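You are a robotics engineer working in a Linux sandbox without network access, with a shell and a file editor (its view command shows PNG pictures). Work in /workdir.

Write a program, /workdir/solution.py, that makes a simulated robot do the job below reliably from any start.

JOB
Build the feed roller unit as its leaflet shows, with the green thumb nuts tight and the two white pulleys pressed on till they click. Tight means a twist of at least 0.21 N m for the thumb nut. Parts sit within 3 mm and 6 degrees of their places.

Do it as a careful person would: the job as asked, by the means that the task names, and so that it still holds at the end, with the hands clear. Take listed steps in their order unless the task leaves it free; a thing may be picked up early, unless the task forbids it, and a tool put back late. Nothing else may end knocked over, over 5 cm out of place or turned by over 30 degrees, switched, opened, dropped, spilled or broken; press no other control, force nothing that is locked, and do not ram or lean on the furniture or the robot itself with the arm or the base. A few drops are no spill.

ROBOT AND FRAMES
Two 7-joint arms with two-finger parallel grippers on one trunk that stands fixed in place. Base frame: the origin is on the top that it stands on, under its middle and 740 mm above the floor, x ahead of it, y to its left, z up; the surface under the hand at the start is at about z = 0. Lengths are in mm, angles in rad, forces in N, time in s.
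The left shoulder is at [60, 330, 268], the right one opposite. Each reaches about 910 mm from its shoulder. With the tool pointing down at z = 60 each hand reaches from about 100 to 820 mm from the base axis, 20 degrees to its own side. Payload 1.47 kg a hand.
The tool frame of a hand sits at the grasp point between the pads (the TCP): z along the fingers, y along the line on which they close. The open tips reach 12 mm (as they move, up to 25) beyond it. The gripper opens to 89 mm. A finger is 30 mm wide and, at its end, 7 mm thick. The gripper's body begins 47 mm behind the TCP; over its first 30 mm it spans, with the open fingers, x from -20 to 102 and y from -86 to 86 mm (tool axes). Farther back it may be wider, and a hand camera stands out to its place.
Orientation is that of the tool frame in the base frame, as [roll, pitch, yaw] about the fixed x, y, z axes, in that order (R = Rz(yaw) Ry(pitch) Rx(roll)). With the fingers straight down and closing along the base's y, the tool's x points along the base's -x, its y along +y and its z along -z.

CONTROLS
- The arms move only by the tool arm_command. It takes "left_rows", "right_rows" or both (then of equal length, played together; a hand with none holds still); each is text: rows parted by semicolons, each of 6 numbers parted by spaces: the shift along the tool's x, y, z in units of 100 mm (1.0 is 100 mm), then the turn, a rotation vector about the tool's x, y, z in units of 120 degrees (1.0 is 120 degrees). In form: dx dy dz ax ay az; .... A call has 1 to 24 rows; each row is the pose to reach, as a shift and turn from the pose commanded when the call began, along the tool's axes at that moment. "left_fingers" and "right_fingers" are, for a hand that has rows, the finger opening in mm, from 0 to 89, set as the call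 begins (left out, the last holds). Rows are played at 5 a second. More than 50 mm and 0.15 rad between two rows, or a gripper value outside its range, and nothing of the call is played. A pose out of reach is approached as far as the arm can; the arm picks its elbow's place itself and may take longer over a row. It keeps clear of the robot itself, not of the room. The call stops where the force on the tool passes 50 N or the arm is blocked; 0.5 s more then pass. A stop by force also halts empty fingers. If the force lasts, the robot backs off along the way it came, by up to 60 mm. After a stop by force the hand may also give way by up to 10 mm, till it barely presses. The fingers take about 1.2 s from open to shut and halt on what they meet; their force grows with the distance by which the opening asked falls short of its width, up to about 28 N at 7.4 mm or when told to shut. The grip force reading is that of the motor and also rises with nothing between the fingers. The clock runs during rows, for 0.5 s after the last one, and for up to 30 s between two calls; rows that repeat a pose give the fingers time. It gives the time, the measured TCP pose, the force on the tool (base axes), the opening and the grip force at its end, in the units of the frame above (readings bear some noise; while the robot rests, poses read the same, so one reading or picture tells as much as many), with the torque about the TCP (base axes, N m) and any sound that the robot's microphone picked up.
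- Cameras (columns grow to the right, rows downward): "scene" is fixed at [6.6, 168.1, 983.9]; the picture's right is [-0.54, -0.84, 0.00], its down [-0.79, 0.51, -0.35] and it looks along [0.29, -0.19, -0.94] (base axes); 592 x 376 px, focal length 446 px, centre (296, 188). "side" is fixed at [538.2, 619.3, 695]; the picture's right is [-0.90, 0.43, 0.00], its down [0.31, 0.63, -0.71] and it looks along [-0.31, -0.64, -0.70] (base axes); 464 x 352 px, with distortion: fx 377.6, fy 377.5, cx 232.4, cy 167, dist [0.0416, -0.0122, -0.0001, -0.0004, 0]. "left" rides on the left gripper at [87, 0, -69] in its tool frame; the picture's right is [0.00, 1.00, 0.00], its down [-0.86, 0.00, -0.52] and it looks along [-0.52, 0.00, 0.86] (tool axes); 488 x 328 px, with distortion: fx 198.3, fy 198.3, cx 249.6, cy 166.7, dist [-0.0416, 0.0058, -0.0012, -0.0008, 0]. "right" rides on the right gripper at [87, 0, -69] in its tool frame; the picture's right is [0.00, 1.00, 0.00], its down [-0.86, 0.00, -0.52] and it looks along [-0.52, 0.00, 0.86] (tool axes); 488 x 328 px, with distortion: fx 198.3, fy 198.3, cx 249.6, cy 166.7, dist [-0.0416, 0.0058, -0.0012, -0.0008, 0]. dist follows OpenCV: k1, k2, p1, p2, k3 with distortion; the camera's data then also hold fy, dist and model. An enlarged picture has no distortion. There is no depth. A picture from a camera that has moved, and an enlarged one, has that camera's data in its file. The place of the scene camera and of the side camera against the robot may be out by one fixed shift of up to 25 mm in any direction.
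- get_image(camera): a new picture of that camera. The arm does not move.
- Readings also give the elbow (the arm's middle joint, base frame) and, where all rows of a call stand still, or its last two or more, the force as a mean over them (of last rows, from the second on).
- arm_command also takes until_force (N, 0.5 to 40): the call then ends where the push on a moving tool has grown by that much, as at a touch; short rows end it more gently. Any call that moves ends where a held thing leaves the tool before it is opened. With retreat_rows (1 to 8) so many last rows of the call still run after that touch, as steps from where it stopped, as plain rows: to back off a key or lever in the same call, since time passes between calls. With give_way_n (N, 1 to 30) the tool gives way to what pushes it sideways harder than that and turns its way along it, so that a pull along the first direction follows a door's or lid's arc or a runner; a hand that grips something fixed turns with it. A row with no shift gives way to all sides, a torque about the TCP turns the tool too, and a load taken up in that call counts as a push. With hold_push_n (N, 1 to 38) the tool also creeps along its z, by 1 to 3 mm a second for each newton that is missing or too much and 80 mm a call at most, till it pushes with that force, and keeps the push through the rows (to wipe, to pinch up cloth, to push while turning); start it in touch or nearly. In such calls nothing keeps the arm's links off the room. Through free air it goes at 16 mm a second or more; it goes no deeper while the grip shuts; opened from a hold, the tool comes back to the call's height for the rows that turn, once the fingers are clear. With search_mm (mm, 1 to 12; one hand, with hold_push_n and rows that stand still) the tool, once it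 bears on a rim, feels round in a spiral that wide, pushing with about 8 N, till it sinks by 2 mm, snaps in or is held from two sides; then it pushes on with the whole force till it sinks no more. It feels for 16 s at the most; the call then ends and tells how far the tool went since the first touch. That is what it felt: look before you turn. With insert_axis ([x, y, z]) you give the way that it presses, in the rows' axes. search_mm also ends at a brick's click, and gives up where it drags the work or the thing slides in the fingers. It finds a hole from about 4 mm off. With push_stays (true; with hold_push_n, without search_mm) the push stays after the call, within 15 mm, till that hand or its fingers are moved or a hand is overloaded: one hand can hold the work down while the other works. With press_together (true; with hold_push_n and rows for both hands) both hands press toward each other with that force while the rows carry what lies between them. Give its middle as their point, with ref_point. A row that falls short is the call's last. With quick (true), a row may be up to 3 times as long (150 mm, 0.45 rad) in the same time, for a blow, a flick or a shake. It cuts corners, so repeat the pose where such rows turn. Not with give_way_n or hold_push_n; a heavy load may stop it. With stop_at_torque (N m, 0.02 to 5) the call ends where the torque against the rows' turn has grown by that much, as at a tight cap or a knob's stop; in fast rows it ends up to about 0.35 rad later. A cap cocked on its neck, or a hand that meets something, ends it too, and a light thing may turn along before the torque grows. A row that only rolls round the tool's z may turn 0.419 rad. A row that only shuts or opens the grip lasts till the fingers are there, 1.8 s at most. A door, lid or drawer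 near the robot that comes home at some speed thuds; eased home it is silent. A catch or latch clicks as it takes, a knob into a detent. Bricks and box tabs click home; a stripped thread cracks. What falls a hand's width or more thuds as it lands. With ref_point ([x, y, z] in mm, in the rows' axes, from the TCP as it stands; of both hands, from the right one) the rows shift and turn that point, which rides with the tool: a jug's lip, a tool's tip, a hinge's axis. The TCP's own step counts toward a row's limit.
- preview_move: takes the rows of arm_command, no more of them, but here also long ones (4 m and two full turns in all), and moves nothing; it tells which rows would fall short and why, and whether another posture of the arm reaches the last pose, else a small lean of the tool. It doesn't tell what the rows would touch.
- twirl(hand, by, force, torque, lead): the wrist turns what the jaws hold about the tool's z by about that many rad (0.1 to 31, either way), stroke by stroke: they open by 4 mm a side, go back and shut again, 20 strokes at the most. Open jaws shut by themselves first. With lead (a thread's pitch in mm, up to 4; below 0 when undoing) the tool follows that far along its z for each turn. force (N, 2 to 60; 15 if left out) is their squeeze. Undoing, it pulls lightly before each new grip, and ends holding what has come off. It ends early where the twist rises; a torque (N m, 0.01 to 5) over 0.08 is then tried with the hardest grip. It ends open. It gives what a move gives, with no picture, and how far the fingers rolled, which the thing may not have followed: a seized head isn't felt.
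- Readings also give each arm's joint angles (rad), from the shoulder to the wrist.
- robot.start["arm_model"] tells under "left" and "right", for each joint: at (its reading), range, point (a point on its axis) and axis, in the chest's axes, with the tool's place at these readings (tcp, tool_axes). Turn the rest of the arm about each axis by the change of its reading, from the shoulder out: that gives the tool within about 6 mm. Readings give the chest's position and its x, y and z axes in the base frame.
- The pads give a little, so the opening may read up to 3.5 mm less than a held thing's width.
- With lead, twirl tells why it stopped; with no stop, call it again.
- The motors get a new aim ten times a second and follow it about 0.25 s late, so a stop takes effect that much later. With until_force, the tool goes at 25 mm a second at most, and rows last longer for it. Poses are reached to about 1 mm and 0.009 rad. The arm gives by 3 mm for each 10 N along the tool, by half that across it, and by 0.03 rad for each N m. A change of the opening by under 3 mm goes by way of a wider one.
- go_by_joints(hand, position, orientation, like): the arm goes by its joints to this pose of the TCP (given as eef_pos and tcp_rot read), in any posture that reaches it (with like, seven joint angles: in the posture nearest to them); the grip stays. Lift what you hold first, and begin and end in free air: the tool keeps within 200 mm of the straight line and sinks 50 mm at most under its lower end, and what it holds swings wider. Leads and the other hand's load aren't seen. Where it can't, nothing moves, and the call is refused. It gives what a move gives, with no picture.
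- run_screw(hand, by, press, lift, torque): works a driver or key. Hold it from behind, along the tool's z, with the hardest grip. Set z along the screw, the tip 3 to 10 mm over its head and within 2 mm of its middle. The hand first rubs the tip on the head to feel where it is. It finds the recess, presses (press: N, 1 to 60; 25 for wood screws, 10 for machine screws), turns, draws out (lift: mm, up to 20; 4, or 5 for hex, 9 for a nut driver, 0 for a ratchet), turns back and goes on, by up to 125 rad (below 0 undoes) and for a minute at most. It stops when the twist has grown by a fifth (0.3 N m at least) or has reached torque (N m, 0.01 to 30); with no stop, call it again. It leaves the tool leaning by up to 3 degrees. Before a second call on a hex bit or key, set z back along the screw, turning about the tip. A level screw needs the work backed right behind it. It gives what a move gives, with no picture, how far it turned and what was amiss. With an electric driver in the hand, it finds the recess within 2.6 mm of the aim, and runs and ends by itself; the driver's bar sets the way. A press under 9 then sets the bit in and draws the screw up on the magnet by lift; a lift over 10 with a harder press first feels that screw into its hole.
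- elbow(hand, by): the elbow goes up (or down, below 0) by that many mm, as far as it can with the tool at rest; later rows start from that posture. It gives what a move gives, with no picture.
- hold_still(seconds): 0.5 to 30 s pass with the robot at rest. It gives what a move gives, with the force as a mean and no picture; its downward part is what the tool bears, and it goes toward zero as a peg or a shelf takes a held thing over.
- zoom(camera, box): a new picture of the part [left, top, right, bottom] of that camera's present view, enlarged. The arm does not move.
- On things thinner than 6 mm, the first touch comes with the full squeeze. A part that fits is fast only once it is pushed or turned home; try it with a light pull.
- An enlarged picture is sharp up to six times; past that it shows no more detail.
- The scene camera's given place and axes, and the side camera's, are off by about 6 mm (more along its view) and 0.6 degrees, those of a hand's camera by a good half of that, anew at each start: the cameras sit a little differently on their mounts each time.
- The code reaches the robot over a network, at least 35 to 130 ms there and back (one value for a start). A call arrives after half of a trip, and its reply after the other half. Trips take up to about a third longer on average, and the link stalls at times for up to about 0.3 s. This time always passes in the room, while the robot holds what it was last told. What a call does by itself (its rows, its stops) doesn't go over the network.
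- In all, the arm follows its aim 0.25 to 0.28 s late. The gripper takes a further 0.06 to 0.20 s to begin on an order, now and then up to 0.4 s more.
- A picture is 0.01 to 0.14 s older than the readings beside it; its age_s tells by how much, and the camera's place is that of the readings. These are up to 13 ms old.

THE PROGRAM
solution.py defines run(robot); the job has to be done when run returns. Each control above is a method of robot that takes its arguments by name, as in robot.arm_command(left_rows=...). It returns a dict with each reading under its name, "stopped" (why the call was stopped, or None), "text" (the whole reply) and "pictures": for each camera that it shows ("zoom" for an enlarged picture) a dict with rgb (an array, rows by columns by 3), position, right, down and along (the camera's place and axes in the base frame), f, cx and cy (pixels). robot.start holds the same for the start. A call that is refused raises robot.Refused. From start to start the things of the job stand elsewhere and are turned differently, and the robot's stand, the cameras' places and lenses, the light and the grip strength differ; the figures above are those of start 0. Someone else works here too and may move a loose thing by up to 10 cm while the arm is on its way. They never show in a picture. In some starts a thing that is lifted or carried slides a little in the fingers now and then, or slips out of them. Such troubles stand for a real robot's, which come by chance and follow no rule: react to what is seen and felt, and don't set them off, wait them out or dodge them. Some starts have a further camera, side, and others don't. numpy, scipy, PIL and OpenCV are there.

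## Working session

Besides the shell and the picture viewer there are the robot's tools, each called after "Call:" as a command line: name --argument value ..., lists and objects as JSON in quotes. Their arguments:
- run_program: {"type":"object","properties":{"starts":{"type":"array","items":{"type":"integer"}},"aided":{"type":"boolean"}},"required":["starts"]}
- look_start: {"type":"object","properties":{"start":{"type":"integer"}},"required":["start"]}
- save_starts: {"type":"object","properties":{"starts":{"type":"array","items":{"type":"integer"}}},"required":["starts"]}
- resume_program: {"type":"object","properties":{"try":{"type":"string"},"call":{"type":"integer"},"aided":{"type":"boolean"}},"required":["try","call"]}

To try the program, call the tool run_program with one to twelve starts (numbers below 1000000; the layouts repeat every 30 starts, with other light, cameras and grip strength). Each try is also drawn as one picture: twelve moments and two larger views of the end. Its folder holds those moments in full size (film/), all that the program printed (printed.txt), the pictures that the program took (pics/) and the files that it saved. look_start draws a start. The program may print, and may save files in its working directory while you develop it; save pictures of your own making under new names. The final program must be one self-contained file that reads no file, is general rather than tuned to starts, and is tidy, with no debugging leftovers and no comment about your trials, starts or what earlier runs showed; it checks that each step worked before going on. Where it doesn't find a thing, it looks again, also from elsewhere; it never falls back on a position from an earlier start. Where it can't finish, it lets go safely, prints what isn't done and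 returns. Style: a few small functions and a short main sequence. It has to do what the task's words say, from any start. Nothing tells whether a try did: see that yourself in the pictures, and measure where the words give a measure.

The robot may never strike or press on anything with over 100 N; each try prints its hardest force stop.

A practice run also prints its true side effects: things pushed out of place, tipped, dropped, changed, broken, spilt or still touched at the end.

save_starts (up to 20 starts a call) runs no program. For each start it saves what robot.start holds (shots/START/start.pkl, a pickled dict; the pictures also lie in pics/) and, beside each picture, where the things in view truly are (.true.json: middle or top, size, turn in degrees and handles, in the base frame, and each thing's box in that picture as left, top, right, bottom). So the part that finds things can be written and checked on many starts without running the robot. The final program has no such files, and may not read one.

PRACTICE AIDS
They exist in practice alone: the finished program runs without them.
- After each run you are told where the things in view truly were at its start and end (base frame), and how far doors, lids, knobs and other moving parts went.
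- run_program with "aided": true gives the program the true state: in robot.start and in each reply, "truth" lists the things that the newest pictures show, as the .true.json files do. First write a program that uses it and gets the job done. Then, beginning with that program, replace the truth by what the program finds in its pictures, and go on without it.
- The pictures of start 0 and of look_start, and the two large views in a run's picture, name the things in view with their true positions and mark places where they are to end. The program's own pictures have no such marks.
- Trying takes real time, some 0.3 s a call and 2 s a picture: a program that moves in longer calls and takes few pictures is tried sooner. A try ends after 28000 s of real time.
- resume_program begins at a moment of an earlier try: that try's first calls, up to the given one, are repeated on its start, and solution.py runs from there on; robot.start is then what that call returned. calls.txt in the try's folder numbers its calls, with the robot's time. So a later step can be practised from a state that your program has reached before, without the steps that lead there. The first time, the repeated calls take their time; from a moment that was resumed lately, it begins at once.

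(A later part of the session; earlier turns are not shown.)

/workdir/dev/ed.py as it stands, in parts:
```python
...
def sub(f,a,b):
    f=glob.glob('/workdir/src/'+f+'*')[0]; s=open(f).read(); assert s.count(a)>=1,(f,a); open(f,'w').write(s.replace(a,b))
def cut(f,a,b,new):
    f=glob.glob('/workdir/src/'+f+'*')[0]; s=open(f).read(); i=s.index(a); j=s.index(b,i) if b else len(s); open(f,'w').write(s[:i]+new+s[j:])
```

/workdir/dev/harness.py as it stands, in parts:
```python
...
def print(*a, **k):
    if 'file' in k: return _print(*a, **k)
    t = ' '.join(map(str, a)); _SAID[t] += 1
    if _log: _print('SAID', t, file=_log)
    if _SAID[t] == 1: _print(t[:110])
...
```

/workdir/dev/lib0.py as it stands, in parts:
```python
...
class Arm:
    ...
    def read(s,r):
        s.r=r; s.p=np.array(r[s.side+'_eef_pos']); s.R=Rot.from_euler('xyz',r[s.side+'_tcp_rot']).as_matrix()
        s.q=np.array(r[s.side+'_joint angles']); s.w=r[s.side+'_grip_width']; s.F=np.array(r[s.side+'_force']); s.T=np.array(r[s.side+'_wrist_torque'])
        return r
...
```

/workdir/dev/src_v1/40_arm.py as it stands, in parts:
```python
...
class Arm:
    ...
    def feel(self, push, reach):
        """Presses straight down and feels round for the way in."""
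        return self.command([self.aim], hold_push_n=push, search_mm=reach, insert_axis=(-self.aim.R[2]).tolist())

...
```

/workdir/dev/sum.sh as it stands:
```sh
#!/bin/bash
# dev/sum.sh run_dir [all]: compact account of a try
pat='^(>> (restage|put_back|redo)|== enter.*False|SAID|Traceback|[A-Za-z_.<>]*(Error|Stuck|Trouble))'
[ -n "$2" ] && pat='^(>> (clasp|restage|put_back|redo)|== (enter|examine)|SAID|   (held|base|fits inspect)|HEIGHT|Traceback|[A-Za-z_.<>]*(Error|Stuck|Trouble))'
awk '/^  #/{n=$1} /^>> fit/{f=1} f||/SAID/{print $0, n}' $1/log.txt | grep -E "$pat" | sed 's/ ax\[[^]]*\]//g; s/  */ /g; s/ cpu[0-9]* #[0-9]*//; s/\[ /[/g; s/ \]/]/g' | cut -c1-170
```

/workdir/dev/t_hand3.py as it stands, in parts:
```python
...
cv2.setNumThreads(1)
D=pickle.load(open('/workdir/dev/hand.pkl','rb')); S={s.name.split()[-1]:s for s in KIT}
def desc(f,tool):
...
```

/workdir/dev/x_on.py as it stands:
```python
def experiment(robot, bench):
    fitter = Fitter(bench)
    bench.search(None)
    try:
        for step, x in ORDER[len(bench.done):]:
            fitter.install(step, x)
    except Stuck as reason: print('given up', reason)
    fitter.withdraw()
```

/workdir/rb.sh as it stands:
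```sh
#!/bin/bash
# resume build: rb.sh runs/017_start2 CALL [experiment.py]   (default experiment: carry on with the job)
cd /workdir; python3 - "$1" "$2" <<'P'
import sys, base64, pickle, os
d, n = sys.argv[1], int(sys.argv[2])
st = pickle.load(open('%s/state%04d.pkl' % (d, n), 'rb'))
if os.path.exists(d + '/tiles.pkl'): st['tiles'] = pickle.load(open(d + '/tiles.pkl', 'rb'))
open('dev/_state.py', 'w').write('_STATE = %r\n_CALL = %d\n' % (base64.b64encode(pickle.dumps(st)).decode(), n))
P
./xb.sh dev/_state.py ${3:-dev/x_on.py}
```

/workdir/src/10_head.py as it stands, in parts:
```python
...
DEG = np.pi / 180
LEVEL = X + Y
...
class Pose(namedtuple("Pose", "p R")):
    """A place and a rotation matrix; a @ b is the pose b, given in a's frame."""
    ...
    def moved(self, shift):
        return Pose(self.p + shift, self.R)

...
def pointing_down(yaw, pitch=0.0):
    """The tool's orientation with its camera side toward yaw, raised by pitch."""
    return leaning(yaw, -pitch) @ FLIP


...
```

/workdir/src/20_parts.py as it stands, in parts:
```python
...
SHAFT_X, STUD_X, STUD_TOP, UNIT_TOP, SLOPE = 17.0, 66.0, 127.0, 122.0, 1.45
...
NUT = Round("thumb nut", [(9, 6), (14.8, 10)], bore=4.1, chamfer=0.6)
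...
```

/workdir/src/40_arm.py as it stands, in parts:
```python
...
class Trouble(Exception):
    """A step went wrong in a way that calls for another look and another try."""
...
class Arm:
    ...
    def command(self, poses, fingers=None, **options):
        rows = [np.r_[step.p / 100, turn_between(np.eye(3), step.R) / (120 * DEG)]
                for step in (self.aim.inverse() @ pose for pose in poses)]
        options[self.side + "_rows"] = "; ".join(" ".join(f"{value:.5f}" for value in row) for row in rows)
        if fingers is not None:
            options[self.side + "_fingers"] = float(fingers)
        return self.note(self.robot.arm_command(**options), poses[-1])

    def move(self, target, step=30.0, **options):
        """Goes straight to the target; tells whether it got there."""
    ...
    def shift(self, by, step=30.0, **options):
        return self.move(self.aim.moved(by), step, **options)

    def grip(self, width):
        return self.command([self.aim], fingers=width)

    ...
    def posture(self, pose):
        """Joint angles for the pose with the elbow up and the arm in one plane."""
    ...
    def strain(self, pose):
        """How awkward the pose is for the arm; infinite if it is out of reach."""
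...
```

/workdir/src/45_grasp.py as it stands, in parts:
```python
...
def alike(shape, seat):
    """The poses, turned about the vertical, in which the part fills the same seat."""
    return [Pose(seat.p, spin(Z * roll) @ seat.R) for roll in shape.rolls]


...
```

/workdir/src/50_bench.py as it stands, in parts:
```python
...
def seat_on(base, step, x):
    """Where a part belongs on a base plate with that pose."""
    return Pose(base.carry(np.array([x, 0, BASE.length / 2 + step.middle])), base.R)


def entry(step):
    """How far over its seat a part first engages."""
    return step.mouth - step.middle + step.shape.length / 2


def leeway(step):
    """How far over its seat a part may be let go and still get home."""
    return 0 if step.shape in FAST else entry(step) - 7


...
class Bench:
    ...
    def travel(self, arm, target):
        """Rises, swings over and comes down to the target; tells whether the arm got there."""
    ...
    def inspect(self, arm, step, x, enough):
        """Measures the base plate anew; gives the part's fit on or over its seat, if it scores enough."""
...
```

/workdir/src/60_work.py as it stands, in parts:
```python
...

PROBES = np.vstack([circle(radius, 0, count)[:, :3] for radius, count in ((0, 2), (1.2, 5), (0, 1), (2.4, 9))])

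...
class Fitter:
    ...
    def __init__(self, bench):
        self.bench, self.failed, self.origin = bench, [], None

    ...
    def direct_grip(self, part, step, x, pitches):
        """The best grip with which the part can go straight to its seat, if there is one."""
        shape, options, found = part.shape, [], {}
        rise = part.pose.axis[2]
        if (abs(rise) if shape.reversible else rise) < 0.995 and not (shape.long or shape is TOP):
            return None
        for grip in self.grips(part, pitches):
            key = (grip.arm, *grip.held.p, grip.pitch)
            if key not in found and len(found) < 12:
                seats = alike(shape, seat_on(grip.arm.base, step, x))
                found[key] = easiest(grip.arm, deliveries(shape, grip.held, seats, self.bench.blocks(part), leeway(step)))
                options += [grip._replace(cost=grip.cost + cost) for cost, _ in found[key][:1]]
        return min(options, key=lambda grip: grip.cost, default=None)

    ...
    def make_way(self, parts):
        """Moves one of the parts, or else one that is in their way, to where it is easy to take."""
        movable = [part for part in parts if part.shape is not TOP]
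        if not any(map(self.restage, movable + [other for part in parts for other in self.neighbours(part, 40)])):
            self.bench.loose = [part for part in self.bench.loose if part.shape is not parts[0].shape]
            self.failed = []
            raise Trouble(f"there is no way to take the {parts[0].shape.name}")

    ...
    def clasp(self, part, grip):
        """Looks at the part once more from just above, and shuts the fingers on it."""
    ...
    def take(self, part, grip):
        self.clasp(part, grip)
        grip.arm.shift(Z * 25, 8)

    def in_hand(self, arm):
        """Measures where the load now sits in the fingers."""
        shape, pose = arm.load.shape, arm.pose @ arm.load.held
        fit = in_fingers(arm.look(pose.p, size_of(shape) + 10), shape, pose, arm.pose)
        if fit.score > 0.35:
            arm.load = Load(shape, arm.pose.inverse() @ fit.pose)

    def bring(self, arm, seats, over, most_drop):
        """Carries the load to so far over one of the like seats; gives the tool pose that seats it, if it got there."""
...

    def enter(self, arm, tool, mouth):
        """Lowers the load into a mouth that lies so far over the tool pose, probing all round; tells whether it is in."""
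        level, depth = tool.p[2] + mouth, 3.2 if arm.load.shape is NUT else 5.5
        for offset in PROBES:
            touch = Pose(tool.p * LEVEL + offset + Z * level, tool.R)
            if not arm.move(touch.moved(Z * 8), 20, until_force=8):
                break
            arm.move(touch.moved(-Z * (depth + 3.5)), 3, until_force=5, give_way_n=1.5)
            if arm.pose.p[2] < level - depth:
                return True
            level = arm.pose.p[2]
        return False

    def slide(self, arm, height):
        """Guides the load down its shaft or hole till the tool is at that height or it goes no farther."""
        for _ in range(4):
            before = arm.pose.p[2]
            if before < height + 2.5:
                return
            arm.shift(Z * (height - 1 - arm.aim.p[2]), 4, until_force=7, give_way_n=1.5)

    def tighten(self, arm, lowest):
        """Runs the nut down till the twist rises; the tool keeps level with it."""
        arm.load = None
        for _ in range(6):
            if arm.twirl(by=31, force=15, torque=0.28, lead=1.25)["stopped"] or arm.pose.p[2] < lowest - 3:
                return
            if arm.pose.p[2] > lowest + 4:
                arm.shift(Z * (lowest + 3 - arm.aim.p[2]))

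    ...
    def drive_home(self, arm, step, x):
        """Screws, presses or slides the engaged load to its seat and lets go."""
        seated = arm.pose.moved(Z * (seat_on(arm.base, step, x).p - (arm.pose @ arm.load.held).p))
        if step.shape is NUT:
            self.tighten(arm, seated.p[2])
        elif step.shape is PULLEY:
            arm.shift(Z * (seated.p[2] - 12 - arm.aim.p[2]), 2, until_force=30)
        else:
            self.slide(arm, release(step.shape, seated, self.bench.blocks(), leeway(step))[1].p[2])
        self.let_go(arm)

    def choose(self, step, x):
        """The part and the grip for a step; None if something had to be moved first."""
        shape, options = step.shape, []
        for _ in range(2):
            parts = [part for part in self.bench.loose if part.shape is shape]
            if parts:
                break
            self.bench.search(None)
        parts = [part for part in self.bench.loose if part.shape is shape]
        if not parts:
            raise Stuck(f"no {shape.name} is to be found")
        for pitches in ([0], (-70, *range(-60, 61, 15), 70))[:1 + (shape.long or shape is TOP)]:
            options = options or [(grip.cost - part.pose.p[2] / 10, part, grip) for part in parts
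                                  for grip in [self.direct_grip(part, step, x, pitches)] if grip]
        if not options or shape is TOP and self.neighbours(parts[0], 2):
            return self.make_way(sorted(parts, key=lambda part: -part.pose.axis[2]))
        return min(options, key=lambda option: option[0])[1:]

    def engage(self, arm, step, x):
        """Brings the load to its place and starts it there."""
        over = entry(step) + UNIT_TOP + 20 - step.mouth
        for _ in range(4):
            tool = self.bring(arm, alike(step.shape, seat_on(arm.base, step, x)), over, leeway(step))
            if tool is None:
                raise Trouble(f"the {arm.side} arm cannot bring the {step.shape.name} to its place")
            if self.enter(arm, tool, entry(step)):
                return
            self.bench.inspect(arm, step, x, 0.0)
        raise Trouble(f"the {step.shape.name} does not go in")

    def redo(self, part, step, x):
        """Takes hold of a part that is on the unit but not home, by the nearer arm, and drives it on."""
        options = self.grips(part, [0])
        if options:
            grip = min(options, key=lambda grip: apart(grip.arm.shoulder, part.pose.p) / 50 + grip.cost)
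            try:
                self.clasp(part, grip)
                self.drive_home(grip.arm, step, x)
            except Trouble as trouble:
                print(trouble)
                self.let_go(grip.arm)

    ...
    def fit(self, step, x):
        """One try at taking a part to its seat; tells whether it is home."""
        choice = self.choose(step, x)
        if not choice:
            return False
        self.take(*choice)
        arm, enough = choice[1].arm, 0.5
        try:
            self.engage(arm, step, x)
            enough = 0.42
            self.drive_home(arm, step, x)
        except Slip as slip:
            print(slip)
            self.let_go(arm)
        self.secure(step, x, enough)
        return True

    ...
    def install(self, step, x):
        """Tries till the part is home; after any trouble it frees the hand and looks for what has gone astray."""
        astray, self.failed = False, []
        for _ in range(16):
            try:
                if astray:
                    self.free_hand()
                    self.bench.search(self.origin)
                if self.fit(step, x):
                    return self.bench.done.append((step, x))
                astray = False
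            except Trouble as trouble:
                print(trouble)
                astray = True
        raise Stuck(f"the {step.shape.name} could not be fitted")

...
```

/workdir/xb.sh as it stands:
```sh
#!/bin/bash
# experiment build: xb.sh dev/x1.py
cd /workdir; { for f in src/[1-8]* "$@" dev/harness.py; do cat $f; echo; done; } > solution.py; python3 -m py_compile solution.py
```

```bash
cd /workdir; cat > dev/t_depth.py <<'E'
import re, glob, sys, numpy as np, collections
num=r'[-+]?\d+\.?\d*(?:e[-+]?\d+)?'
def vec(s): return np.array([float(x) for x in re.findall(num,s)])
P=lambda l: vec(l.split(' p [')[1].split(']')[0])
D=collections.defaultdict(list)
for f in sorted(sum((glob.glob('runs/%s_start*/log.txt'%r) for r in sys.argv[1:]),[])):
    L=open(f).read().split('\n'); name=None
    for i,l in enumerate(L):
        if l.startswith('>> fit'): name=l.split()[3]
        if l.startswith('== enter'):
            tool=vec(l.split('[')[1].split(']')[0]); mouth=float(l.split(' -> ')[0].split()[-1])
            j=i
            while j>0 and not L[j].startswith('   held'): j-=1
            zs=[round(P(x)[2]-tool[2]-mouth,1) for x in L[j+1:i] if 'give_way' in x and ' p [' in x and abs(vec(x.split(':[')[1].split(']')[0])[2])>2]
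            D[name+str(round(mouth))].append(zs)
for k,v in D.items():
    last=np.array([z[-1] for z in v if z]); fails=np.array([q for z in v for q in z[:-1]])
    print(k,len(v),'n',collections.Counter(map(len,v)).most_common(),'\n   last',np.percentile(last,[0,10,50,90,100]).round(1),'fails',np.percentile(fails,[0,10,50,90,100]).round(1) if len(fails) else '')
E
python3 dev/t_depth.py 025 021
```

```text
bush10 63 n [(1, 20), (17, 13), (4, 7), (2, 7), (3, 5), (6, 4), (5, 3), (0, 1), (14, 1), (11, 1), (15, 1)] 
   last [-10.2  -9.5  -8.2  -0.9  11.9] fails [-6.  -2.6 -1.1  1.1  6.5]
shaft17 51 n [(1, 35), (2, 10), (10, 1), (3, 1), (17, 1), (8, 1), (6, 1), (5, 1)] 
   last [-13.3 -10.3  -9.3  -8.3  -0.4] fails [-4.6 -1.2  0.   1.4  1.7]
roller113 48 n [(1, 48)] 
   last [-10.2  -9.7  -9.   -8.5  -7.9] fails 
sleeve91 47 n [(1, 46), (14, 1)] 
   last [-10.3  -9.7  -9.1  -8.   -6.7] fails [1.7 1.9 2.3 2.7 2.7]
roller61 44 n [(1, 44)] 
   last [-10.4  -9.7  -8.8  -8.3  -7.3] fails 
pillar111 44 n [(1, 40), (2, 3), (0, 1)] 
   last [-11.2 -10.3  -9.   -8.   -2.3] fails [-1.7 -1.6 -1.2 -1.  -1. ]
plate23 20 n [(1, 14), (2, 3), (4, 2), (6, 1)] 
   last [-13.2 -11.5  -8.9  -8.2  -8.1] fails [-3.7 -3.3 -2.3 -1.4 -0.6]
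nut13 39 n [(1, 27), (2, 9), (4, 2), (3, 1)] 
   last [-6.8 -5.6 -5.  -4.3 -3.5] fails [-2.6 -1.9 -0.9 -0.2  0.1]
bush34 35 n [(1, 34), (2, 1)] 
   last [-10.5  -9.8  -9.   -8.5  -7.3] fails [0.2 0.2 0.2 0.2 0.2]
17.0014 17 n [(1, 12), (2, 3), (6, 1), (5, 1)] 
   last [-10.3  -9.8  -9.1  -8.4  -8.1] fails [-1.8 -1.6 -0.8 -0.6  0.4]
-17.0014 16 n [(1, 15), (2, 1)] 
   last [-9.9 -9.6 -8.9 -8.2 -8. ] fails [0.3 0.3 0.3 0.3 0.3]
```

```bash
cd /workdir; grep -n "robot's\|body\|blocked" runs/025_start37/log.txt | cut -c1-330 | head -12; grep -c "robot's\|body\|blocked" runs/025_start*/log.txt runs/021_start*/log.txt | grep -v ":0"; dev/sum.sh runs/025_start37 | head -30
```

```text
639:  #503 arm_command until_force=5 give_way_n=1.5 right_rows=6:[-0.04  0.   17.    0.    0.    0.  ] -> t889 p [261.9, -306.3, 48.0] F [0.3, 0.1, -0.4] T [0.0, -0.01, 0.0] w 22.2 27.9  {'right hand out of reach, approached as far as the arm can': "row 4 (row 4: the arm would meet the robot's body; short by 2.0 mm and 0.0 rad)"
653:  #517 arm_command until_force=5 give_way_n=1.5 right_rows=6:[-0.04  0.   17.    0.    0.    0.  ] -> t906 p [260.3, -304.7, 52.3] F [0.6, 0.3, -1.0] T [-0.02, 0.01, 0.02] w 22.2 28.3  {'right hand out of reach, approached as far as the arm can': "row 2 (row 2: the arm would meet the robot's body; short by 1.0 mm and 0.0 rad
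655:  #519 arm_command until_force=5 give_way_n=1.5 right_rows=6:[-0.04  0.   17.    0.    0.    0.  ] -> t908 p [260.1, -306.7, 55.5] F [0.2, 0.1, -1.0] T [0.02, -0.02, 0.03] w 22.2 27.7  {'right hand out of reach, approached as far as the arm can': "row 2 (row 2: the arm would meet the robot's body; short by 1.0 mm and 0.0 rad
657:  #521 arm_command until_force=5 give_way_n=1.5 right_rows=6:[-0.04  0.   17.    0.    0.    0.  ] -> t910 p [260.4, -308.2, 55.9] F [0.7, 0.2, -0.7] T [0.01, -0.05, -0.01] w 22.2 28.5  {'right hand out of reach, approached as far as the arm can': "row 3 (row 3: the arm would meet the robot's body; short by 1.0 mm and 0.0 ra
659:  #523 arm_command until_force=5 give_way_n=1.5 right_rows=6:[-0.04  0.   17.    0.    0.    0.  ] -> t913 p [261.4, -308.7, 50.6] F [0.1, 0.6, 0.6] T [-0.05, -0.02, 0.01] w 22.2 27.8 stopped in row 6: F changed by as much as was asked; the commanded pose now lies on the row's line, as far alo {'right hand out of reach, appr
702:  #559 arm_command until_force=5 give_way_n=1.5 right_rows=6:[ 0.01  0.   17.    0.    0.    0.  ] -> t967 p [261.3, -306.5, 49.8] F [-0.1, 1.0, 0.0] T [0.01, 0.02, 0.03] w 22.2 28.2  {'right hand out of reach, approached as far as the arm can': "row 3 (row 3: the arm would meet the robot's body; short by 1.0 mm and 0.0 rad)
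704:  #561 arm_command until_force=5 give_way_n=1.5 right_rows=6:[ 0.01  0.   17.    0.    0.    0.  ] -> t969 p [261.8, -309.0, 50.3] F [0.0, -0.2, 1.1] T [0.0, -0.03, 0.01] w 22.2 28.1 stopped in row 5: F changed by as much as was asked; the commanded pose now lies on the row's line, as far alo {'right hand out of reach, appro
708:  #565 arm_command until_force=5 give_way_n=1.5 right_rows=6:[ 0.01  0.   17.    0.    0.    0.  ] -> t974 p [262.2, -307.0, 49.8] F [-0.1, 0.5, -0.1] T [-0.01, 0.03, 0.02] w 21.4 27.8 stopped in row 5: F changed by as much as was asked; the commanded pose now lies on the row's line, as far alo {'right hand out of reach, app
716:  #573 arm_command until_force=5 give_way_n=1.5 right_rows=6:[ 0.01  0.   17.    0.    0.    0.  ] -> t983 p [260.5, -305.2, 52.3] F [-0.2, -0.7, -0.2] T [-0.02, 0.01, 0.0] w 21.4 28.0  {'right hand out of reach, approached as far as the arm can': "row 2 (row 2: the arm would meet the robot's body; short by 1.0 mm and 0.0 ra
718:  #575 arm_command until_force=5 give_way_n=1.5 right_rows=6:[ 0.01  0.   17.    0.    0.    0.  ] -> t985 p [259.5, -306.5, 57.1] F [0.5, 0.5, 0.0] T [-0.01, -0.03, 0.0] w 21.4 27.6  {'right hand out of reach, approached as far as the arm can': "row 2 (row 2: the arm would meet the robot's body; short by 2.0 mm and 0.0 rad)
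720:  #577 arm_command until_force=5 give_way_n=1.5 right_rows=6:[ 0.01  0.   17.    0.    0.    0.  ] -> t987 p [260.8, -309.7, 57.0] F [0.4, 0.2, 0.3] T [0.02, 0.0, -0.01] w 21.4 28.1  {'right hand out of reach, approached as far as the arm can': "row 3 (row 3: the arm would meet the robot's body; short by 1.0 mm and 0.0 rad)"
722:  #579 arm_command until_force=5 give_way_n=1.5 right_rows=6:[ 0.01  0.   17.    0.    0.    0.  ] -> t990 p [261.8, -309.3, 51.8] F [0.9, 1.0, -0.6] T [0.01, -0.02, -0.01] w 21.4 28.2  {'right hand out of reach, approached as far as the arm can': "row 5 (row 5: the arm would meet the robot's body; short by 1.0 mm and 0.0 ra
runs/025_start37/log.txt:59
runs/021_start11/log.txt:9
runs/021_start13/log.txt:4
runs/021_start9/log.txt:1
== enter right [262.6 -273.9 42.3] 9.50 -> False #301
== enter right [262.4 -274.1 42.2] 9.50 -> False #357
== enter right [262.7 -273.5 42.2] 9.50 -> False #413
SAID the bronze bush is not where it was #460
== enter right [262.5 -306.5 41.9] 9.50 -> False #527
== enter right [262.4 -307.1 41.9] 9.50 -> False #583
== enter right [262.4 -307.5 41.9] 9.50 -> False #639
== enter right [262.4 -308.4 41.9] 9.50 -> False #695
SAID the bronze bush does not go in #714
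>> put_back right #714
== enter right [262.4 -308. 42.1] 9.50 -> False #771
== enter right [262.4 -308.3 42.1] 9.50 -> False #827
== enter right [262.2 -309.2 42.1] 9.50 -> False #883
== enter right [262.2 -309.5 42.1] 9.50 -> False #914
SAID the bronze bush does not go in #933
>> put_back right #933
>> restage roller [114.1 -430.8 18.3] t0/-171 s0.81 #1169
>> restage nut [175.4 -216.7 7.6] t0/114 s0.73 #1324
>> restage pulley [332.7 -318.9 7.4] t0/-160 s0.81 #1448
SAID done 19 calls 1494 clock 2707.6 real 2679 cpu 249 #1494
```

```bash
cd /workdir; grep -n "robot's\|body\|blocked" runs/025_start37/log.txt runs/021_start{11,13,9}/log.txt runs/02[03]_start*/log.txt | sed 's/^\([^ ]*\) *\(#[0-9]*\).* p \(\[[^]]*\]\).*{\(.*\)/\1 \2 \3 \4/' | sed 's/hand out of reach, approached as far as the arm can//' | cut -c1-170 | awk 'NR%4==0' | head -50; sed -n '600,640p' runs/025_start37/log.txt | grep "go_by\|>>" | cut -c1-200; awk 'NR>1050 && NR<1200' runs/025_start37/log.txt | grep ">> clasp\|== enter" | cut -c1-200
```

```text
runs/025_start37/log.txt:657: #521 [260.4, -308.2, 55.9] 'right ': "row 3 (row 3: the arm would meet the robot's body; short by 1.0 mm and 0.0 rad)"}
runs/025_start37/log.txt:708: #565 [262.2, -307.0, 49.8] 'right ': "row 5 (row 5: the arm would meet the robot's body; short by 1.0 mm and 0.0 rad)", 'stopped in row 5 (r
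runs/025_start37/log.txt:722: #579 [261.8, -309.3, 51.8] 'right ': "row 5 (row 5: the arm would meet the robot's body; short by 1.0 mm and 0.0 rad)"}
runs/025_start37/log.txt:777: #627 [261.6, -305.4, 47.2] 'right ': "row 4 (row 4: the arm would meet the robot's body; short by 2.0 mm and 0.0 rad)"}
runs/025_start37/log.txt:785: #635 [261.7, -309.7, 51.0] 'right ': "row 4 (row 4: the arm would meet the robot's body; short by 2.0 mm and 0.0 rad)"}
runs/025_start37/log.txt:832: #675 [262.8, -309.4, 49.0] 'right ': "row 5 (row 5: the arm would meet the robot's body; short by 1.0 mm and 0.0 rad)", 'stopped in row 5 (r
runs/025_start37/log.txt:846: #689 [260.3, -309.8, 53.9] 'right ': "row 3 (row 3: the arm would meet the robot's body; short by 1.0 mm and 0.0 rad)"}
runs/025_start37/log.txt:930: #749 [261.8, -308.9, 50.0] 'right ': "row 3 (row 3: the arm would meet the robot's body; short by 2.0 mm and 0.0 rad)", 'stopped in row 4 (r
runs/025_start37/log.txt:948: #767 [262.1, -310.1, 50.8] 'right ': "row 6 (row 6: the arm would meet the robot's body; short by 1.0 mm and 0.0 rad)", 'stopped in row 6 (r
runs/025_start37/log.txt:1007: #819 [259.9, -308.3, 57.5] 'right ': "row 1 (row 1: the arm would meet the robot's body; short by 2.0 mm and 0.0 rad)"}
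runs/025_start37/log.txt:1056: #861 [261.9, -309.8, 50.0] 'right ': "row 4 (row 4: the arm would meet the robot's body; short by 2.0 mm and 0.0 rad)", 'stopped in row 5 (
runs/025_start37/log.txt:1070: #875 [259.3, -309.0, 57.0] 'right ': "row 2 (row 2: the arm would meet the robot's body; short by 2.0 mm and 0.0 rad)"}
runs/025_start37/log.txt:1115: #913 [262.2, -308.1, 47.8] 'right ': "row 4 (row 4: the arm would meet the robot's body; short by 2.0 mm and 0.0 rad)"}
runs/025_start37/log.txt:1196: #970 [262.0, -307.0, 50.1] 'right ': "row 3 (row 3: the arm would meet the robot's body; short by 1.0 mm and 0.0 rad)", 'stopped in row 3 (
runs/021_start11/log.txt:685: #481 [159.0, 369.9, 99.9] 'left ': "row 4 (row 4: the arm would meet the robot's body; short by 15.0 mm and 0.0 rad)"}
runs/021_start11/log.txt:770: #511 [177.1, 373.1, 100.2] 'left ': "row 8 (row 8: the arm would meet the robot's body; short by 8.0 mm and 0.0 rad)"}
runs/021_start11/log.txt:838: #535 [180.9, 363.1, 101.1] 'left ': "row 8 (row 8: the arm would meet the robot's body; short by 7.0 mm and 0.0 rad)"}
runs/021_start13/log.txt:1157: #806 [161.6, 378.3, 104.0] 'left ': "row 6 (row 6: the arm would meet the robot's body; short by 16.0 mm and 0.0 rad)"}
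runs/020_start13/log.txt:866: #596 [157.1, 384.8, 179.9] 'left ': "row 2 (row 2: the arm would meet the robot's body; short by 11.0 mm and 0.0 rad)"}
runs/020_start13/log.txt:920: #618 [158.7, 379.7, 44.4] 'left ': "row 1 (row 1: the arm would meet the robot's body; short by 29.0 mm and 0.0 rad)"}
  #476 go_by_joints hand=left position=[227.63 114.63 203.23] orientation=[3.14 0.   0.52] -> t842 p [227.6, 114.2, 203.0] F [-0.6, 1.0, 0.0] T [-0.01, 0.03, -0.01] w 88.8 0.0  
  #478 go_by_joints hand=left position=[247.13 122.85 203.23] orientation=[-3.14  0.   -2.36] -> t847 p [247.0, 122.7, 202.8] F [0.2, 0.2, -0.2] T [0.02, 0.01, 0.01] w 88.8 0.1  
>> fit bronze bush -17.00
>> clasp bush [118.1  54.9   8.6] t0/161 s0.78 grip 5.7 right pitch 0 tool [118.1  54.9  35.6] tilt 0 yaw -24 held [ 0.  0. 27.]
  #481 go_by_joints hand=left position=[110. 810. 400.] orientation=[-3.14  0.    1.4 ] -> t853 p [109.5, 809.7, 399.8] F [-0.1, -0.1, 0.8] T [0.03, 0.0, 0.02] w 88.8 0.1  
  #482 go_by_joints hand=right position=[118.06  54.95 215.11] orientation=[-3.14 -0.   -0.42] -> t858 p [117.8, 54.9, 214.9] F [0.0, -0.4, -0.2] T [0.03, 0.0, 0.03] w 39.4 0.1  
  #491 go_by_joints hand=right position=[ 262.36 -306.01  212.79] orientation=[ 3.14  0.   -1.57] -> t872 p [262.2, -306.5, 212.4] F [0.4, -0.1, -0.3] T [0.0, 0.0, -0.02] w 22.2 27.8  
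== enter right [ 262.2 -309.2   42.1] ax[ -0.   -0.1 -57.3] 9.50 -> False cpu0 #883
== enter right [ 262.2 -309.5   42.1] ax[ -0.   -0.  -57.3] 9.50 -> False cpu0 #914
>> clasp bush [125.6  55.6   9.3] t0/138 s0.74 grip 5.2 right pitch 0 tool [125.6  55.6  36.3] tilt 0 yaw 156 held [ 0.  0. 27.]
```

```bash
cd /workdir; ls runs/025_start37/state0*.pkl | head -8; cat > dev/x_low.py <<'E'
def experiment(robot, bench):
    for arm in bench.arms[::-1]:
      for x, yaw in product((262, 272, 285) if arm.sign < 0 else (262,), (-90, 90)):
        pose = Pose(np.array([x, -307., 70]), pointing_down(yaw * DEG))
        if not bench.travel(arm, pose.moved(Z * 100)): log('TRY no', arm.side, x, yaw); continue
        arm.grip(20); arm.move(pose, 20, until_force=5)
        r = robot.preview_move(**{arm.side + '_rows': '; '.join('0 0 %.2f 0 0 0' % (0.05 * k) for k in range(1, 9))})
        log('TRY', arm.side, x, yaw, 'strain', arm.strain(pose.moved(-Z * 25)), r['text'][:300].replace('\n', ' '))
        r = arm.command([arm.aim.moved(-Z * 3 * k) for k in range(1, 10)], until_force=5, give_way_n=1.5)
        log('TRY  give', arm.pose.p, r[arm.side + '_joint angles'], arm.posture(arm.pose), 'out of reach' in r['text'])
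        arm.move(pose, 20)
        r = arm.command([arm.aim.moved(-Z * 3 * k) for k in range(1, 10)], until_force=5)
        log('TRY  plain', arm.pose.p, r[arm.side + '_joint angles'], 'out of reach' in r['text'])
        arm.move(pose, 20)
E
./rb.sh runs/025_start37 480 dev/x_low.py
```

```text
runs/025_start37/state0255.pkl
runs/025_start37/state0456.pkl
runs/025_start37/state0479.pkl
runs/025_start37/state0725.pkl
runs/025_start37/state0944.pkl
runs/025_start37/state0999.pklTraceback (most recent call last):
  File "<stdin>", line 3, in <module>
FileNotFoundError: [Errno 2] No such file or directory: 'runs/025_start37/state0480.pkl'
```

```bash
cd /workdir; ./rb.sh runs/025_start37 255 dev/x_low.py
```

```text
(no output)
```

Call:
resume_program --try "025_start37" --call 255

```text
start 37: the program ran to its end; ended at 627 s after 68 calls; force stops 0; side effects: none; picture: runs/029_start37/film.png
truly, at the start (base frame, mm): bronze bush middle [237.0, 37.0, 9.0], turned 82.0 degrees; roller shaft middle [382.0, -148.0, 75.0], turned 90.0 degrees; feed roller middle [96.0, -147.0, 11.0], turned -45.0 degrees; feed roller middle [335.0, -242.0, 11.0], turned -49.0 degrees; short sleeve middle [445.0, -100.0, 15.0], turned 56.0 degrees; long pillar middle [382.0, -36.0, 52.0], turned 90.0 degrees; bronze bush middle [118.0, 54.0, 9.0], turned -178.0 degrees; bronze bush middle [423.0, -361.0, 9.0], turned -1.0 degrees; roller shaft middle [315.0, -427.0, 75.0], turned 92.0 degrees; feed roller middle [113.0, -432.0, 19.0], turned -75.0 degrees; feed roller middle [271.0, -545.0, 19.0], turned -26.0 degrees; short sleeve middle [334.0, -485.0, 23.0], turned -76.0 degrees; long pillar middle [319.0, -539.0, 52.0], turned 92.0 degrees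; bronze bush middle [250.0, -495.0, 17.0], turned -179.0 degrees; top plate middle [382.0, -290.0, 5.0], turned -90.0 degrees; thumb nut middle [175.0, -218.0, 8.0], turned -130.0 degrees
truly, at the end (base frame, mm): bronze bush middle [237.0, 37.0, 9.0], turned 82.0 degrees; roller shaft middle [382.0, -148.0, 75.0], turned 90.0 degrees; feed roller middle [96.0, -147.0, 11.0], turned -45.0 degrees; feed roller middle [335.0, -242.0, 11.0], turned -49.0 degrees; short sleeve middle [445.0, -100.0, 15.0], turned 56.0 degrees; long pillar middle [382.0, -36.0, 52.0], turned 90.0 degrees; bronze bush middle [118.0, 54.0, 9.0], turned -178.0 degrees; bronze bush middle [423.0, -361.0, 9.0], turned -1.0 degrees; roller shaft middle [315.0, -427.0, 75.0], turned 92.0 degrees; feed roller middle [113.0, -432.0, 19.0], turned -75.0 degrees; feed roller middle [271.0, -545.0, 19.0], turned -26.0 degrees; short sleeve middle [334.0, -485.0, 23.0], turned -76.0 degrees; long pillar middle [319.0, -539.0, 52.0], turned 92.0 degrees; bronze bush middle [250.0, -495.0, 17.0], turned -179.0 degrees; top plate middle [382.0, -290.0, 5.0], turned -90.0 degrees; thumb nut middle [175.0, -218.0, 8.0], turned -130.0 degrees
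done 0 calls 323 clock 626.9 real 62 cpu 4
```

```bash
cd /workdir; grep TRY runs/029_start37/log.txt | cut -c1-330
```

```text
TRY right 262 -90 strain 2.497381684084135 every row is in reach
TRY  give [ 261.9 -307.7   48.6] [-0.138, -0.648, 0.428, 3.161, 0.435, 0.628, 1.424] [ 0.11 -0.57  0.    3.14  0.    0.58  1.69] True
TRY  plain [ 262.  -306.8   43.4] [0.887, -0.963, -1.169, 3.087, -1.138, 0.986, 2.4] False
TRY right 262 90 strain 2.497381684084135 every row is in reach
TRY  give [ 261.9 -307.5   55. ] [0.136, -0.66, -0.045, 3.168, -0.042, 0.637, -1.438] [ 0.11 -0.62  0.    3.14  0.    0.62 -1.46] False
TRY  plain [ 262.1 -306.7   54.6] [0.297, -0.672, -0.312, 3.161, -0.314, 0.653, -1.271] False
TRY right 272 -90 strain 1.6466773444711462 every row is in reach
TRY  give [ 272.4 -307.9   43.2] [0.068, -0.52, 0.061, 3.14, 0.054, 0.524, 1.644] [ 0.11 -0.52  0.    3.14  0.    0.52  1.68] False
TRY  plain [ 271.9 -307.9   42.7] [0.065, -0.52, 0.066, 3.14, 0.061, 0.524, 1.642] False
TRY right 272 90 strain 1.6466773444711462 every row is in reach
TRY  give [ 271.9 -308.    55.3] [0.127, -0.6, -0.042, 3.136, -0.037, 0.606, -1.447] [ 0.1  -0.6   0.    3.14  0.    0.61 -1.47] False
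TRY  plain [ 271.3 -306.    54.4] [0.136, -0.593, -0.035, 3.135, -0.038, 0.6, -1.433] False
TRY right 285 -90 strain 0.676549989222828 every row is in reach
TRY  give [ 284.7 -306.8   42.3] [0.065, -0.447, 0.056, 3.098, 0.056, 0.492, 1.632] [ 0.1  -0.45  0.    3.1   0.    0.49  1.67] False
TRY  plain [ 284.7 -307.4   42.2] [0.059, -0.447, 0.061, 3.098, 0.061, 0.492, 1.628] False
TRY right 285 90 strain 0.676549989222828 every row is in reach
TRY  give [ 285.  -306.6   42.7] [0.122, -0.45, -0.026, 3.1, -0.03, 0.49, -1.445] [ 0.11 -0.45  0.    3.1   0.    0.49 -1.47] False
TRY  plain [ 285.1 -306.5   42.9] [0.126, -0.45, -0.03, 3.098, -0.033, 0.492, -1.442] False
TRY no left 262 -90
TRY no left 262 90
```

```bash
cd /workdir; tail -22 runs/029_start37/log.txt | cut -c1-330
```

```text
  #308 arm_command right_rows=2:[ 0.   0.  32.3  0.   0.   0. ] -> t595 p [284.6, -306.9, 169.9] F [0.6, 0.6, 0.7] T [-0.01, 0.01, -0.01] w 19.9 0.1  
  #309 arm_command right_rows=1:[0. 0. 0. 0. 0. 0.] right_fingers=20.0 -> t596 p [284.6, -306.9, 169.7] F [-0.4, 0.5, 1.1] T [-0.02, -0.02, -0.01] w 19.9 0.0  
  #310 arm_command until_force=5 right_rows=6:[  0.   0. 100.   0.   0.   0.] -> t600 p [284.3, -307.0, 69.7] F [0.7, -0.3, 0.4] T [0.01, 0.0, 0.03] w 19.9 0.1  
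  #311 preview_move right_rows=8:[ 0.  0. 40.  0.  0.  0.] -> every row is in reach
TRY right 285 90 strain 0.676549989222828 every row is in reach
  #312 arm_command until_force=5 give_way_n=1.5 right_rows=9:[ 0.  0. 27.  0.  0.  0.] -> t603 p [285.0, -306.6, 42.7] F [-0.5, -0.2, 0.0] T [0.03, 0.02, 0.02] w 19.9 0.1  
TRY  give [ 285.  -306.6   42.7] [0.122, -0.45, -0.026, 3.1, -0.03, 0.49, -1.445] [ 0.11 -0.45  0.    3.1   0.    0.49 -1.47] False
  #313 arm_command right_rows=2:[  0.   0. -27.   0.   0.   0.] -> t604 p [283.8, -306.6, 70.2] F [0.3, 0.0, 0.8] T [-0.02, -0.02, 0.03] w 19.9 0.0  
  #314 arm_command until_force=5 right_rows=9:[ 0.  0. 27.  0.  0.  0.] -> t606 p [285.1, -306.5, 42.9] F [-0.4, -0.2, 1.2] T [0.03, -0.01, 0.01] w 19.9 0.1  
TRY  plain [ 285.1 -306.5   42.9] [0.126, -0.45, -0.03, 3.098, -0.033, 0.492, -1.442] False
  #315 arm_command right_rows=2:[  0.   0. -27.   0.   0.   0.] -> t607 p [284.9, -306.6, 69.8] F [0.6, -0.8, -0.5] T [-0.02, 0.0, -0.02] w 19.9 0.1  
  #316 arm_command right_rows=9:[   0.    0. -260.    0.    0.    0.] -> t610 p [283.9, -305.6, 329.6] F [0.7, -0.9, 0.3] T [0.02, 0.0, -0.01] w 19.9 0.1  
  #317 go_by_joints hand=right position=[ 110. -810.  400.] orientation=[-3.14  0.   -1.4 ] -> t613 p [111.6, -809.5, 400.3] F [-0.2, -0.3, 0.7] T [-0.03, 0.01, 0.02] w 19.9 0.0  
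  #318 go_by_joints hand=left position=[ 262.  -307.   350.8] orientation=[ 3.14  0.   -1.57] REFUSED it found no way there; nothing moved
  #319 go_by_joints hand=left position=[ 262.  -177.   350.8] orientation=[ 3.14  0.   -1.57] -> t618 p [262.2, -177.0, 350.4] F [0.3, 0.0, -0.3] T [0.02, 0.01, 0.0] w 88.8 0.1  
  #320 arm_command left_rows=12:[130.    0.  180.8   0.    0.    0. ] -> t621 p [262.2, -256.9, 235.8] F [0.0, -0.8, -0.9] T [-0.01, 0.02, -0.02] w 88.8 0.0 stopped in row 9: the arm was blocked (arm near the other arm); the commanded pose is now the measured one {'left hand out of reach, approached as far as the arm can': 'row 
TRY no left 262 -90
  #321 go_by_joints hand=left position=[ 262.   -307.    202.46] orientation=[3.14 0.   1.57] REFUSED it found no way there; nothing moved
  #322 go_by_joints hand=left position=[ 353.92 -215.08  202.46] orientation=[3.14 0.   1.57] -> t625 p [353.6, -214.8, 202.7] F [0.1, 0.2, -0.3] T [0.03, -0.02, 0.03] w 88.8 0.2  
  #323 arm_command left_rows=7:[-91.92 -91.92  32.46   0.     0.     0.  ] -> t627 p [278.3, -291.0, 176.7] F [-0.7, -0.9, 0.7] T [0.02, -0.01, 0.02] w 88.8 0.1  {'left hand out of reach, approached as far as the arm can': 'row 6 (row 6: the arm would meet the other arm; short by 5.0 mm and 0.0 rad)'}
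TRY no left 262 90
SAID done 0 calls 323 clock 626.9 real 62 cpu 4
```

```bash
cd /workdir; cat dev/ed.py; cat > /tmp/e1.py <<'E'
import sys; sys.path.insert(0,'/workdir/dev')
from ed import *
sub('40','''    def grip(self, width):''','''    def feel(self, by, step=3.0, force=5):
        """Shifts the tool gently, giving way sideways, till it meets something."""
        return self.shift(by, step, until_force=force, give_way_n=1.5 if step > 1 else 1)

    def grip(self, width):''')
sub('60','((0, 2), (1.2, 5), (0, 1), (2.4, 9))','((0, 1), (1.3, 5), (0, 1), (2.6, 8))')
s=open('/workdir/src/60_work.py').read()
a=s.index('    def enter(self'); b=s.index('    def tighten(')
s=s[:a]+'''    def lower(self, arm, height):
        """Takes the tool under that height, if it can; where the load is held up, a slow press lets its chamfer centre it."""
        before = np.inf
        while height < arm.pose.p[2] < before - 0.5:
            arm.feel(Z * (height - 3.5 - arm.pose.p[2]))
            before = arm.pose.p[2]
            if before > height:
                arm.feel(-Z * min(9, before - height + 5), 0.45, 13)
        return arm.pose.p[2] <= height

    def enter(self, arm, tool, mouth):
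        """Lowers the load into a mouth that lies so far over the tool pose, probing all round; tells whether it is in."""
        level, depth = tool.p[2] + mouth, 3.2 if arm.load.shape is NUT else 5.5
        for place in tool.p * LEVEL + PROBES:
            if not arm.move(Pose(place + Z * (level + 7), tool.R), 20, until_force=8):
                break
            arm.feel(place - arm.pose.p * LEVEL)
            if self.lower(arm, level - depth):
                return True
            level = arm.pose.p[2]
        return False

    def slide(self, arm, goal):
        """Guides the engaged load down till the tool is at the goal; where it catches, it is eased up and centred anew."""
        for place in goal * LEVEL + PROBES[:5]:
            if self.lower(arm, goal[2] + 2.5):
                return
            arm.feel(Z * 2)
            arm.feel(place - arm.pose.p * LEVEL, force=3)

'''+s[b:]
open('/workdir/src/60_work.py','w').write(s)
sub('60','arm.pose.moved(Z * (seat_on(arm.base, step, x).p - (arm.pose @ arm.load.held).p))','arm.pose.moved(seat_on(arm.base, step, x).p - (arm.pose @ arm.load.held).p)')
sub('60','leeway(step))[1].p[2])','leeway(step))[1].p)')
sub('60','self.bench, self.failed, self.origin = bench, [], None','self.bench, self.failed, self.barred, self.origin = bench, [], None, None')
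sub('60','if key not in found and len(found) < 12:','if key not in found and len(found) < 12 and grip.arm is not self.barred:')
sub('60','''            self.failed = []
            raise Trouble(f"there''','''            self.failed, self.barred = [], None
            raise Trouble(f"there''')
sub('60','''        for _ in range(4):
            tool = self.bring''','''        for _ in range(2):
            tool = self.bring''')
sub('60','''            if tool is None:
                raise Trouble(f"the {arm.side} arm cannot bring''','''            if tool is None:
                self.barred = arm
                raise Trouble(f"the {arm.side} arm cannot bring''')
sub('60','astray, self.failed = False, []','astray, self.failed, self.barred = False, [], None')
sub('60','''                self.clasp(part, grip)
                self.drive_home''','''                self.clasp(part, grip)
                self.in_hand(grip.arm)
                self.drive_home''')
E
python3 /tmp/e1.py; ./xb.sh; grep -n "give_way" src/*
```

```text
import re,glob
def sub(f,a,b):
    f=glob.glob('/workdir/src/'+f+'*')[0]; s=open(f).read(); assert s.count(a)>=1,(f,a); open(f,'w').write(s.replace(a,b))
def cut(f,a,b,new):
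    f=glob.glob('/workdir/src/'+f+'*')[0]; s=open(f).read(); i=s.index(a); j=s.index(b,i) if b else len(s); open(f,'w').write(s[:i]+new+s[j:])
src/40_arm.py:95:        return self.shift(by, step, until_force=force, give_way_n=1.5 if step > 1 else 1)
```

```bash
cd /workdir; cat > /tmp/e1.py <<'E'
import sys; sys.path.insert(0,'/workdir/dev')
from ed import *
sub('60','self.bench, self.failed, self.barred, self.origin = bench, [], None, None','self.bench, self.failed, self.origin = bench, [], None')
sub('60',' and grip.arm is not self.barred:',':')
sub('60','self.failed, self.barred = [], None','self.failed = []')
sub('60','astray, self.failed, self.barred = False, [], None','astray, self.failed = False, []')
cut('60','    def engage(','    def redo(','''    def engage(self, arm, step, x):
        """Brings the load to its place and starts it there; tells whether it could."""
        over = entry(step) + UNIT_TOP + 20 - step.mouth
        for _ in range(2):
            tool = self.bring(arm, alike(step.shape, seat_on(arm.base, step, x)), over, leeway(step))
            if tool is None:
                break
            if self.enter(arm, tool, entry(step)):
                return True
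            self.bench.inspect(arm, step, x, 0.0)
        return False

''')
sub('60','''        self.take(*choice)
        arm, enough = choice[1].arm, 0.5
        try:
            self.engage(arm, step, x)
''','''        part, grip = choice
        arm, enough = grip.arm, 0.5
        self.take(part, grip)
        try:
            if not self.engage(arm, step, x):
                self.failed.append((arm, grip.tool))
                raise Trouble(f"the {arm.side} arm cannot get the {step.shape.name} into its place")
''')
sub('40','''    def feel(self, by, step=3.0, force=5):
        """Shifts the tool gently, giving way sideways, till it meets something."""
        return self.shift(by, step, until_force=force, give_way_n=1.5 if step > 1 else 1)
''','''    def feel(self, by, step=3.0, force=5, give=1.5):
        """Shifts the tool gently, giving way sideways, till it meets something."""
        self.shift(by, step, until_force=force, give_way_n=give)
''')
sub('60','arm.feel(-Z * min(9, before - height + 5), 0.45, 13)','arm.feel(-Z * min(9, before - height + 5), step=0.45, force=13, give=1)')
E
python3 /tmp/e1.py; ./xb.sh
```

```text
(no output)
```

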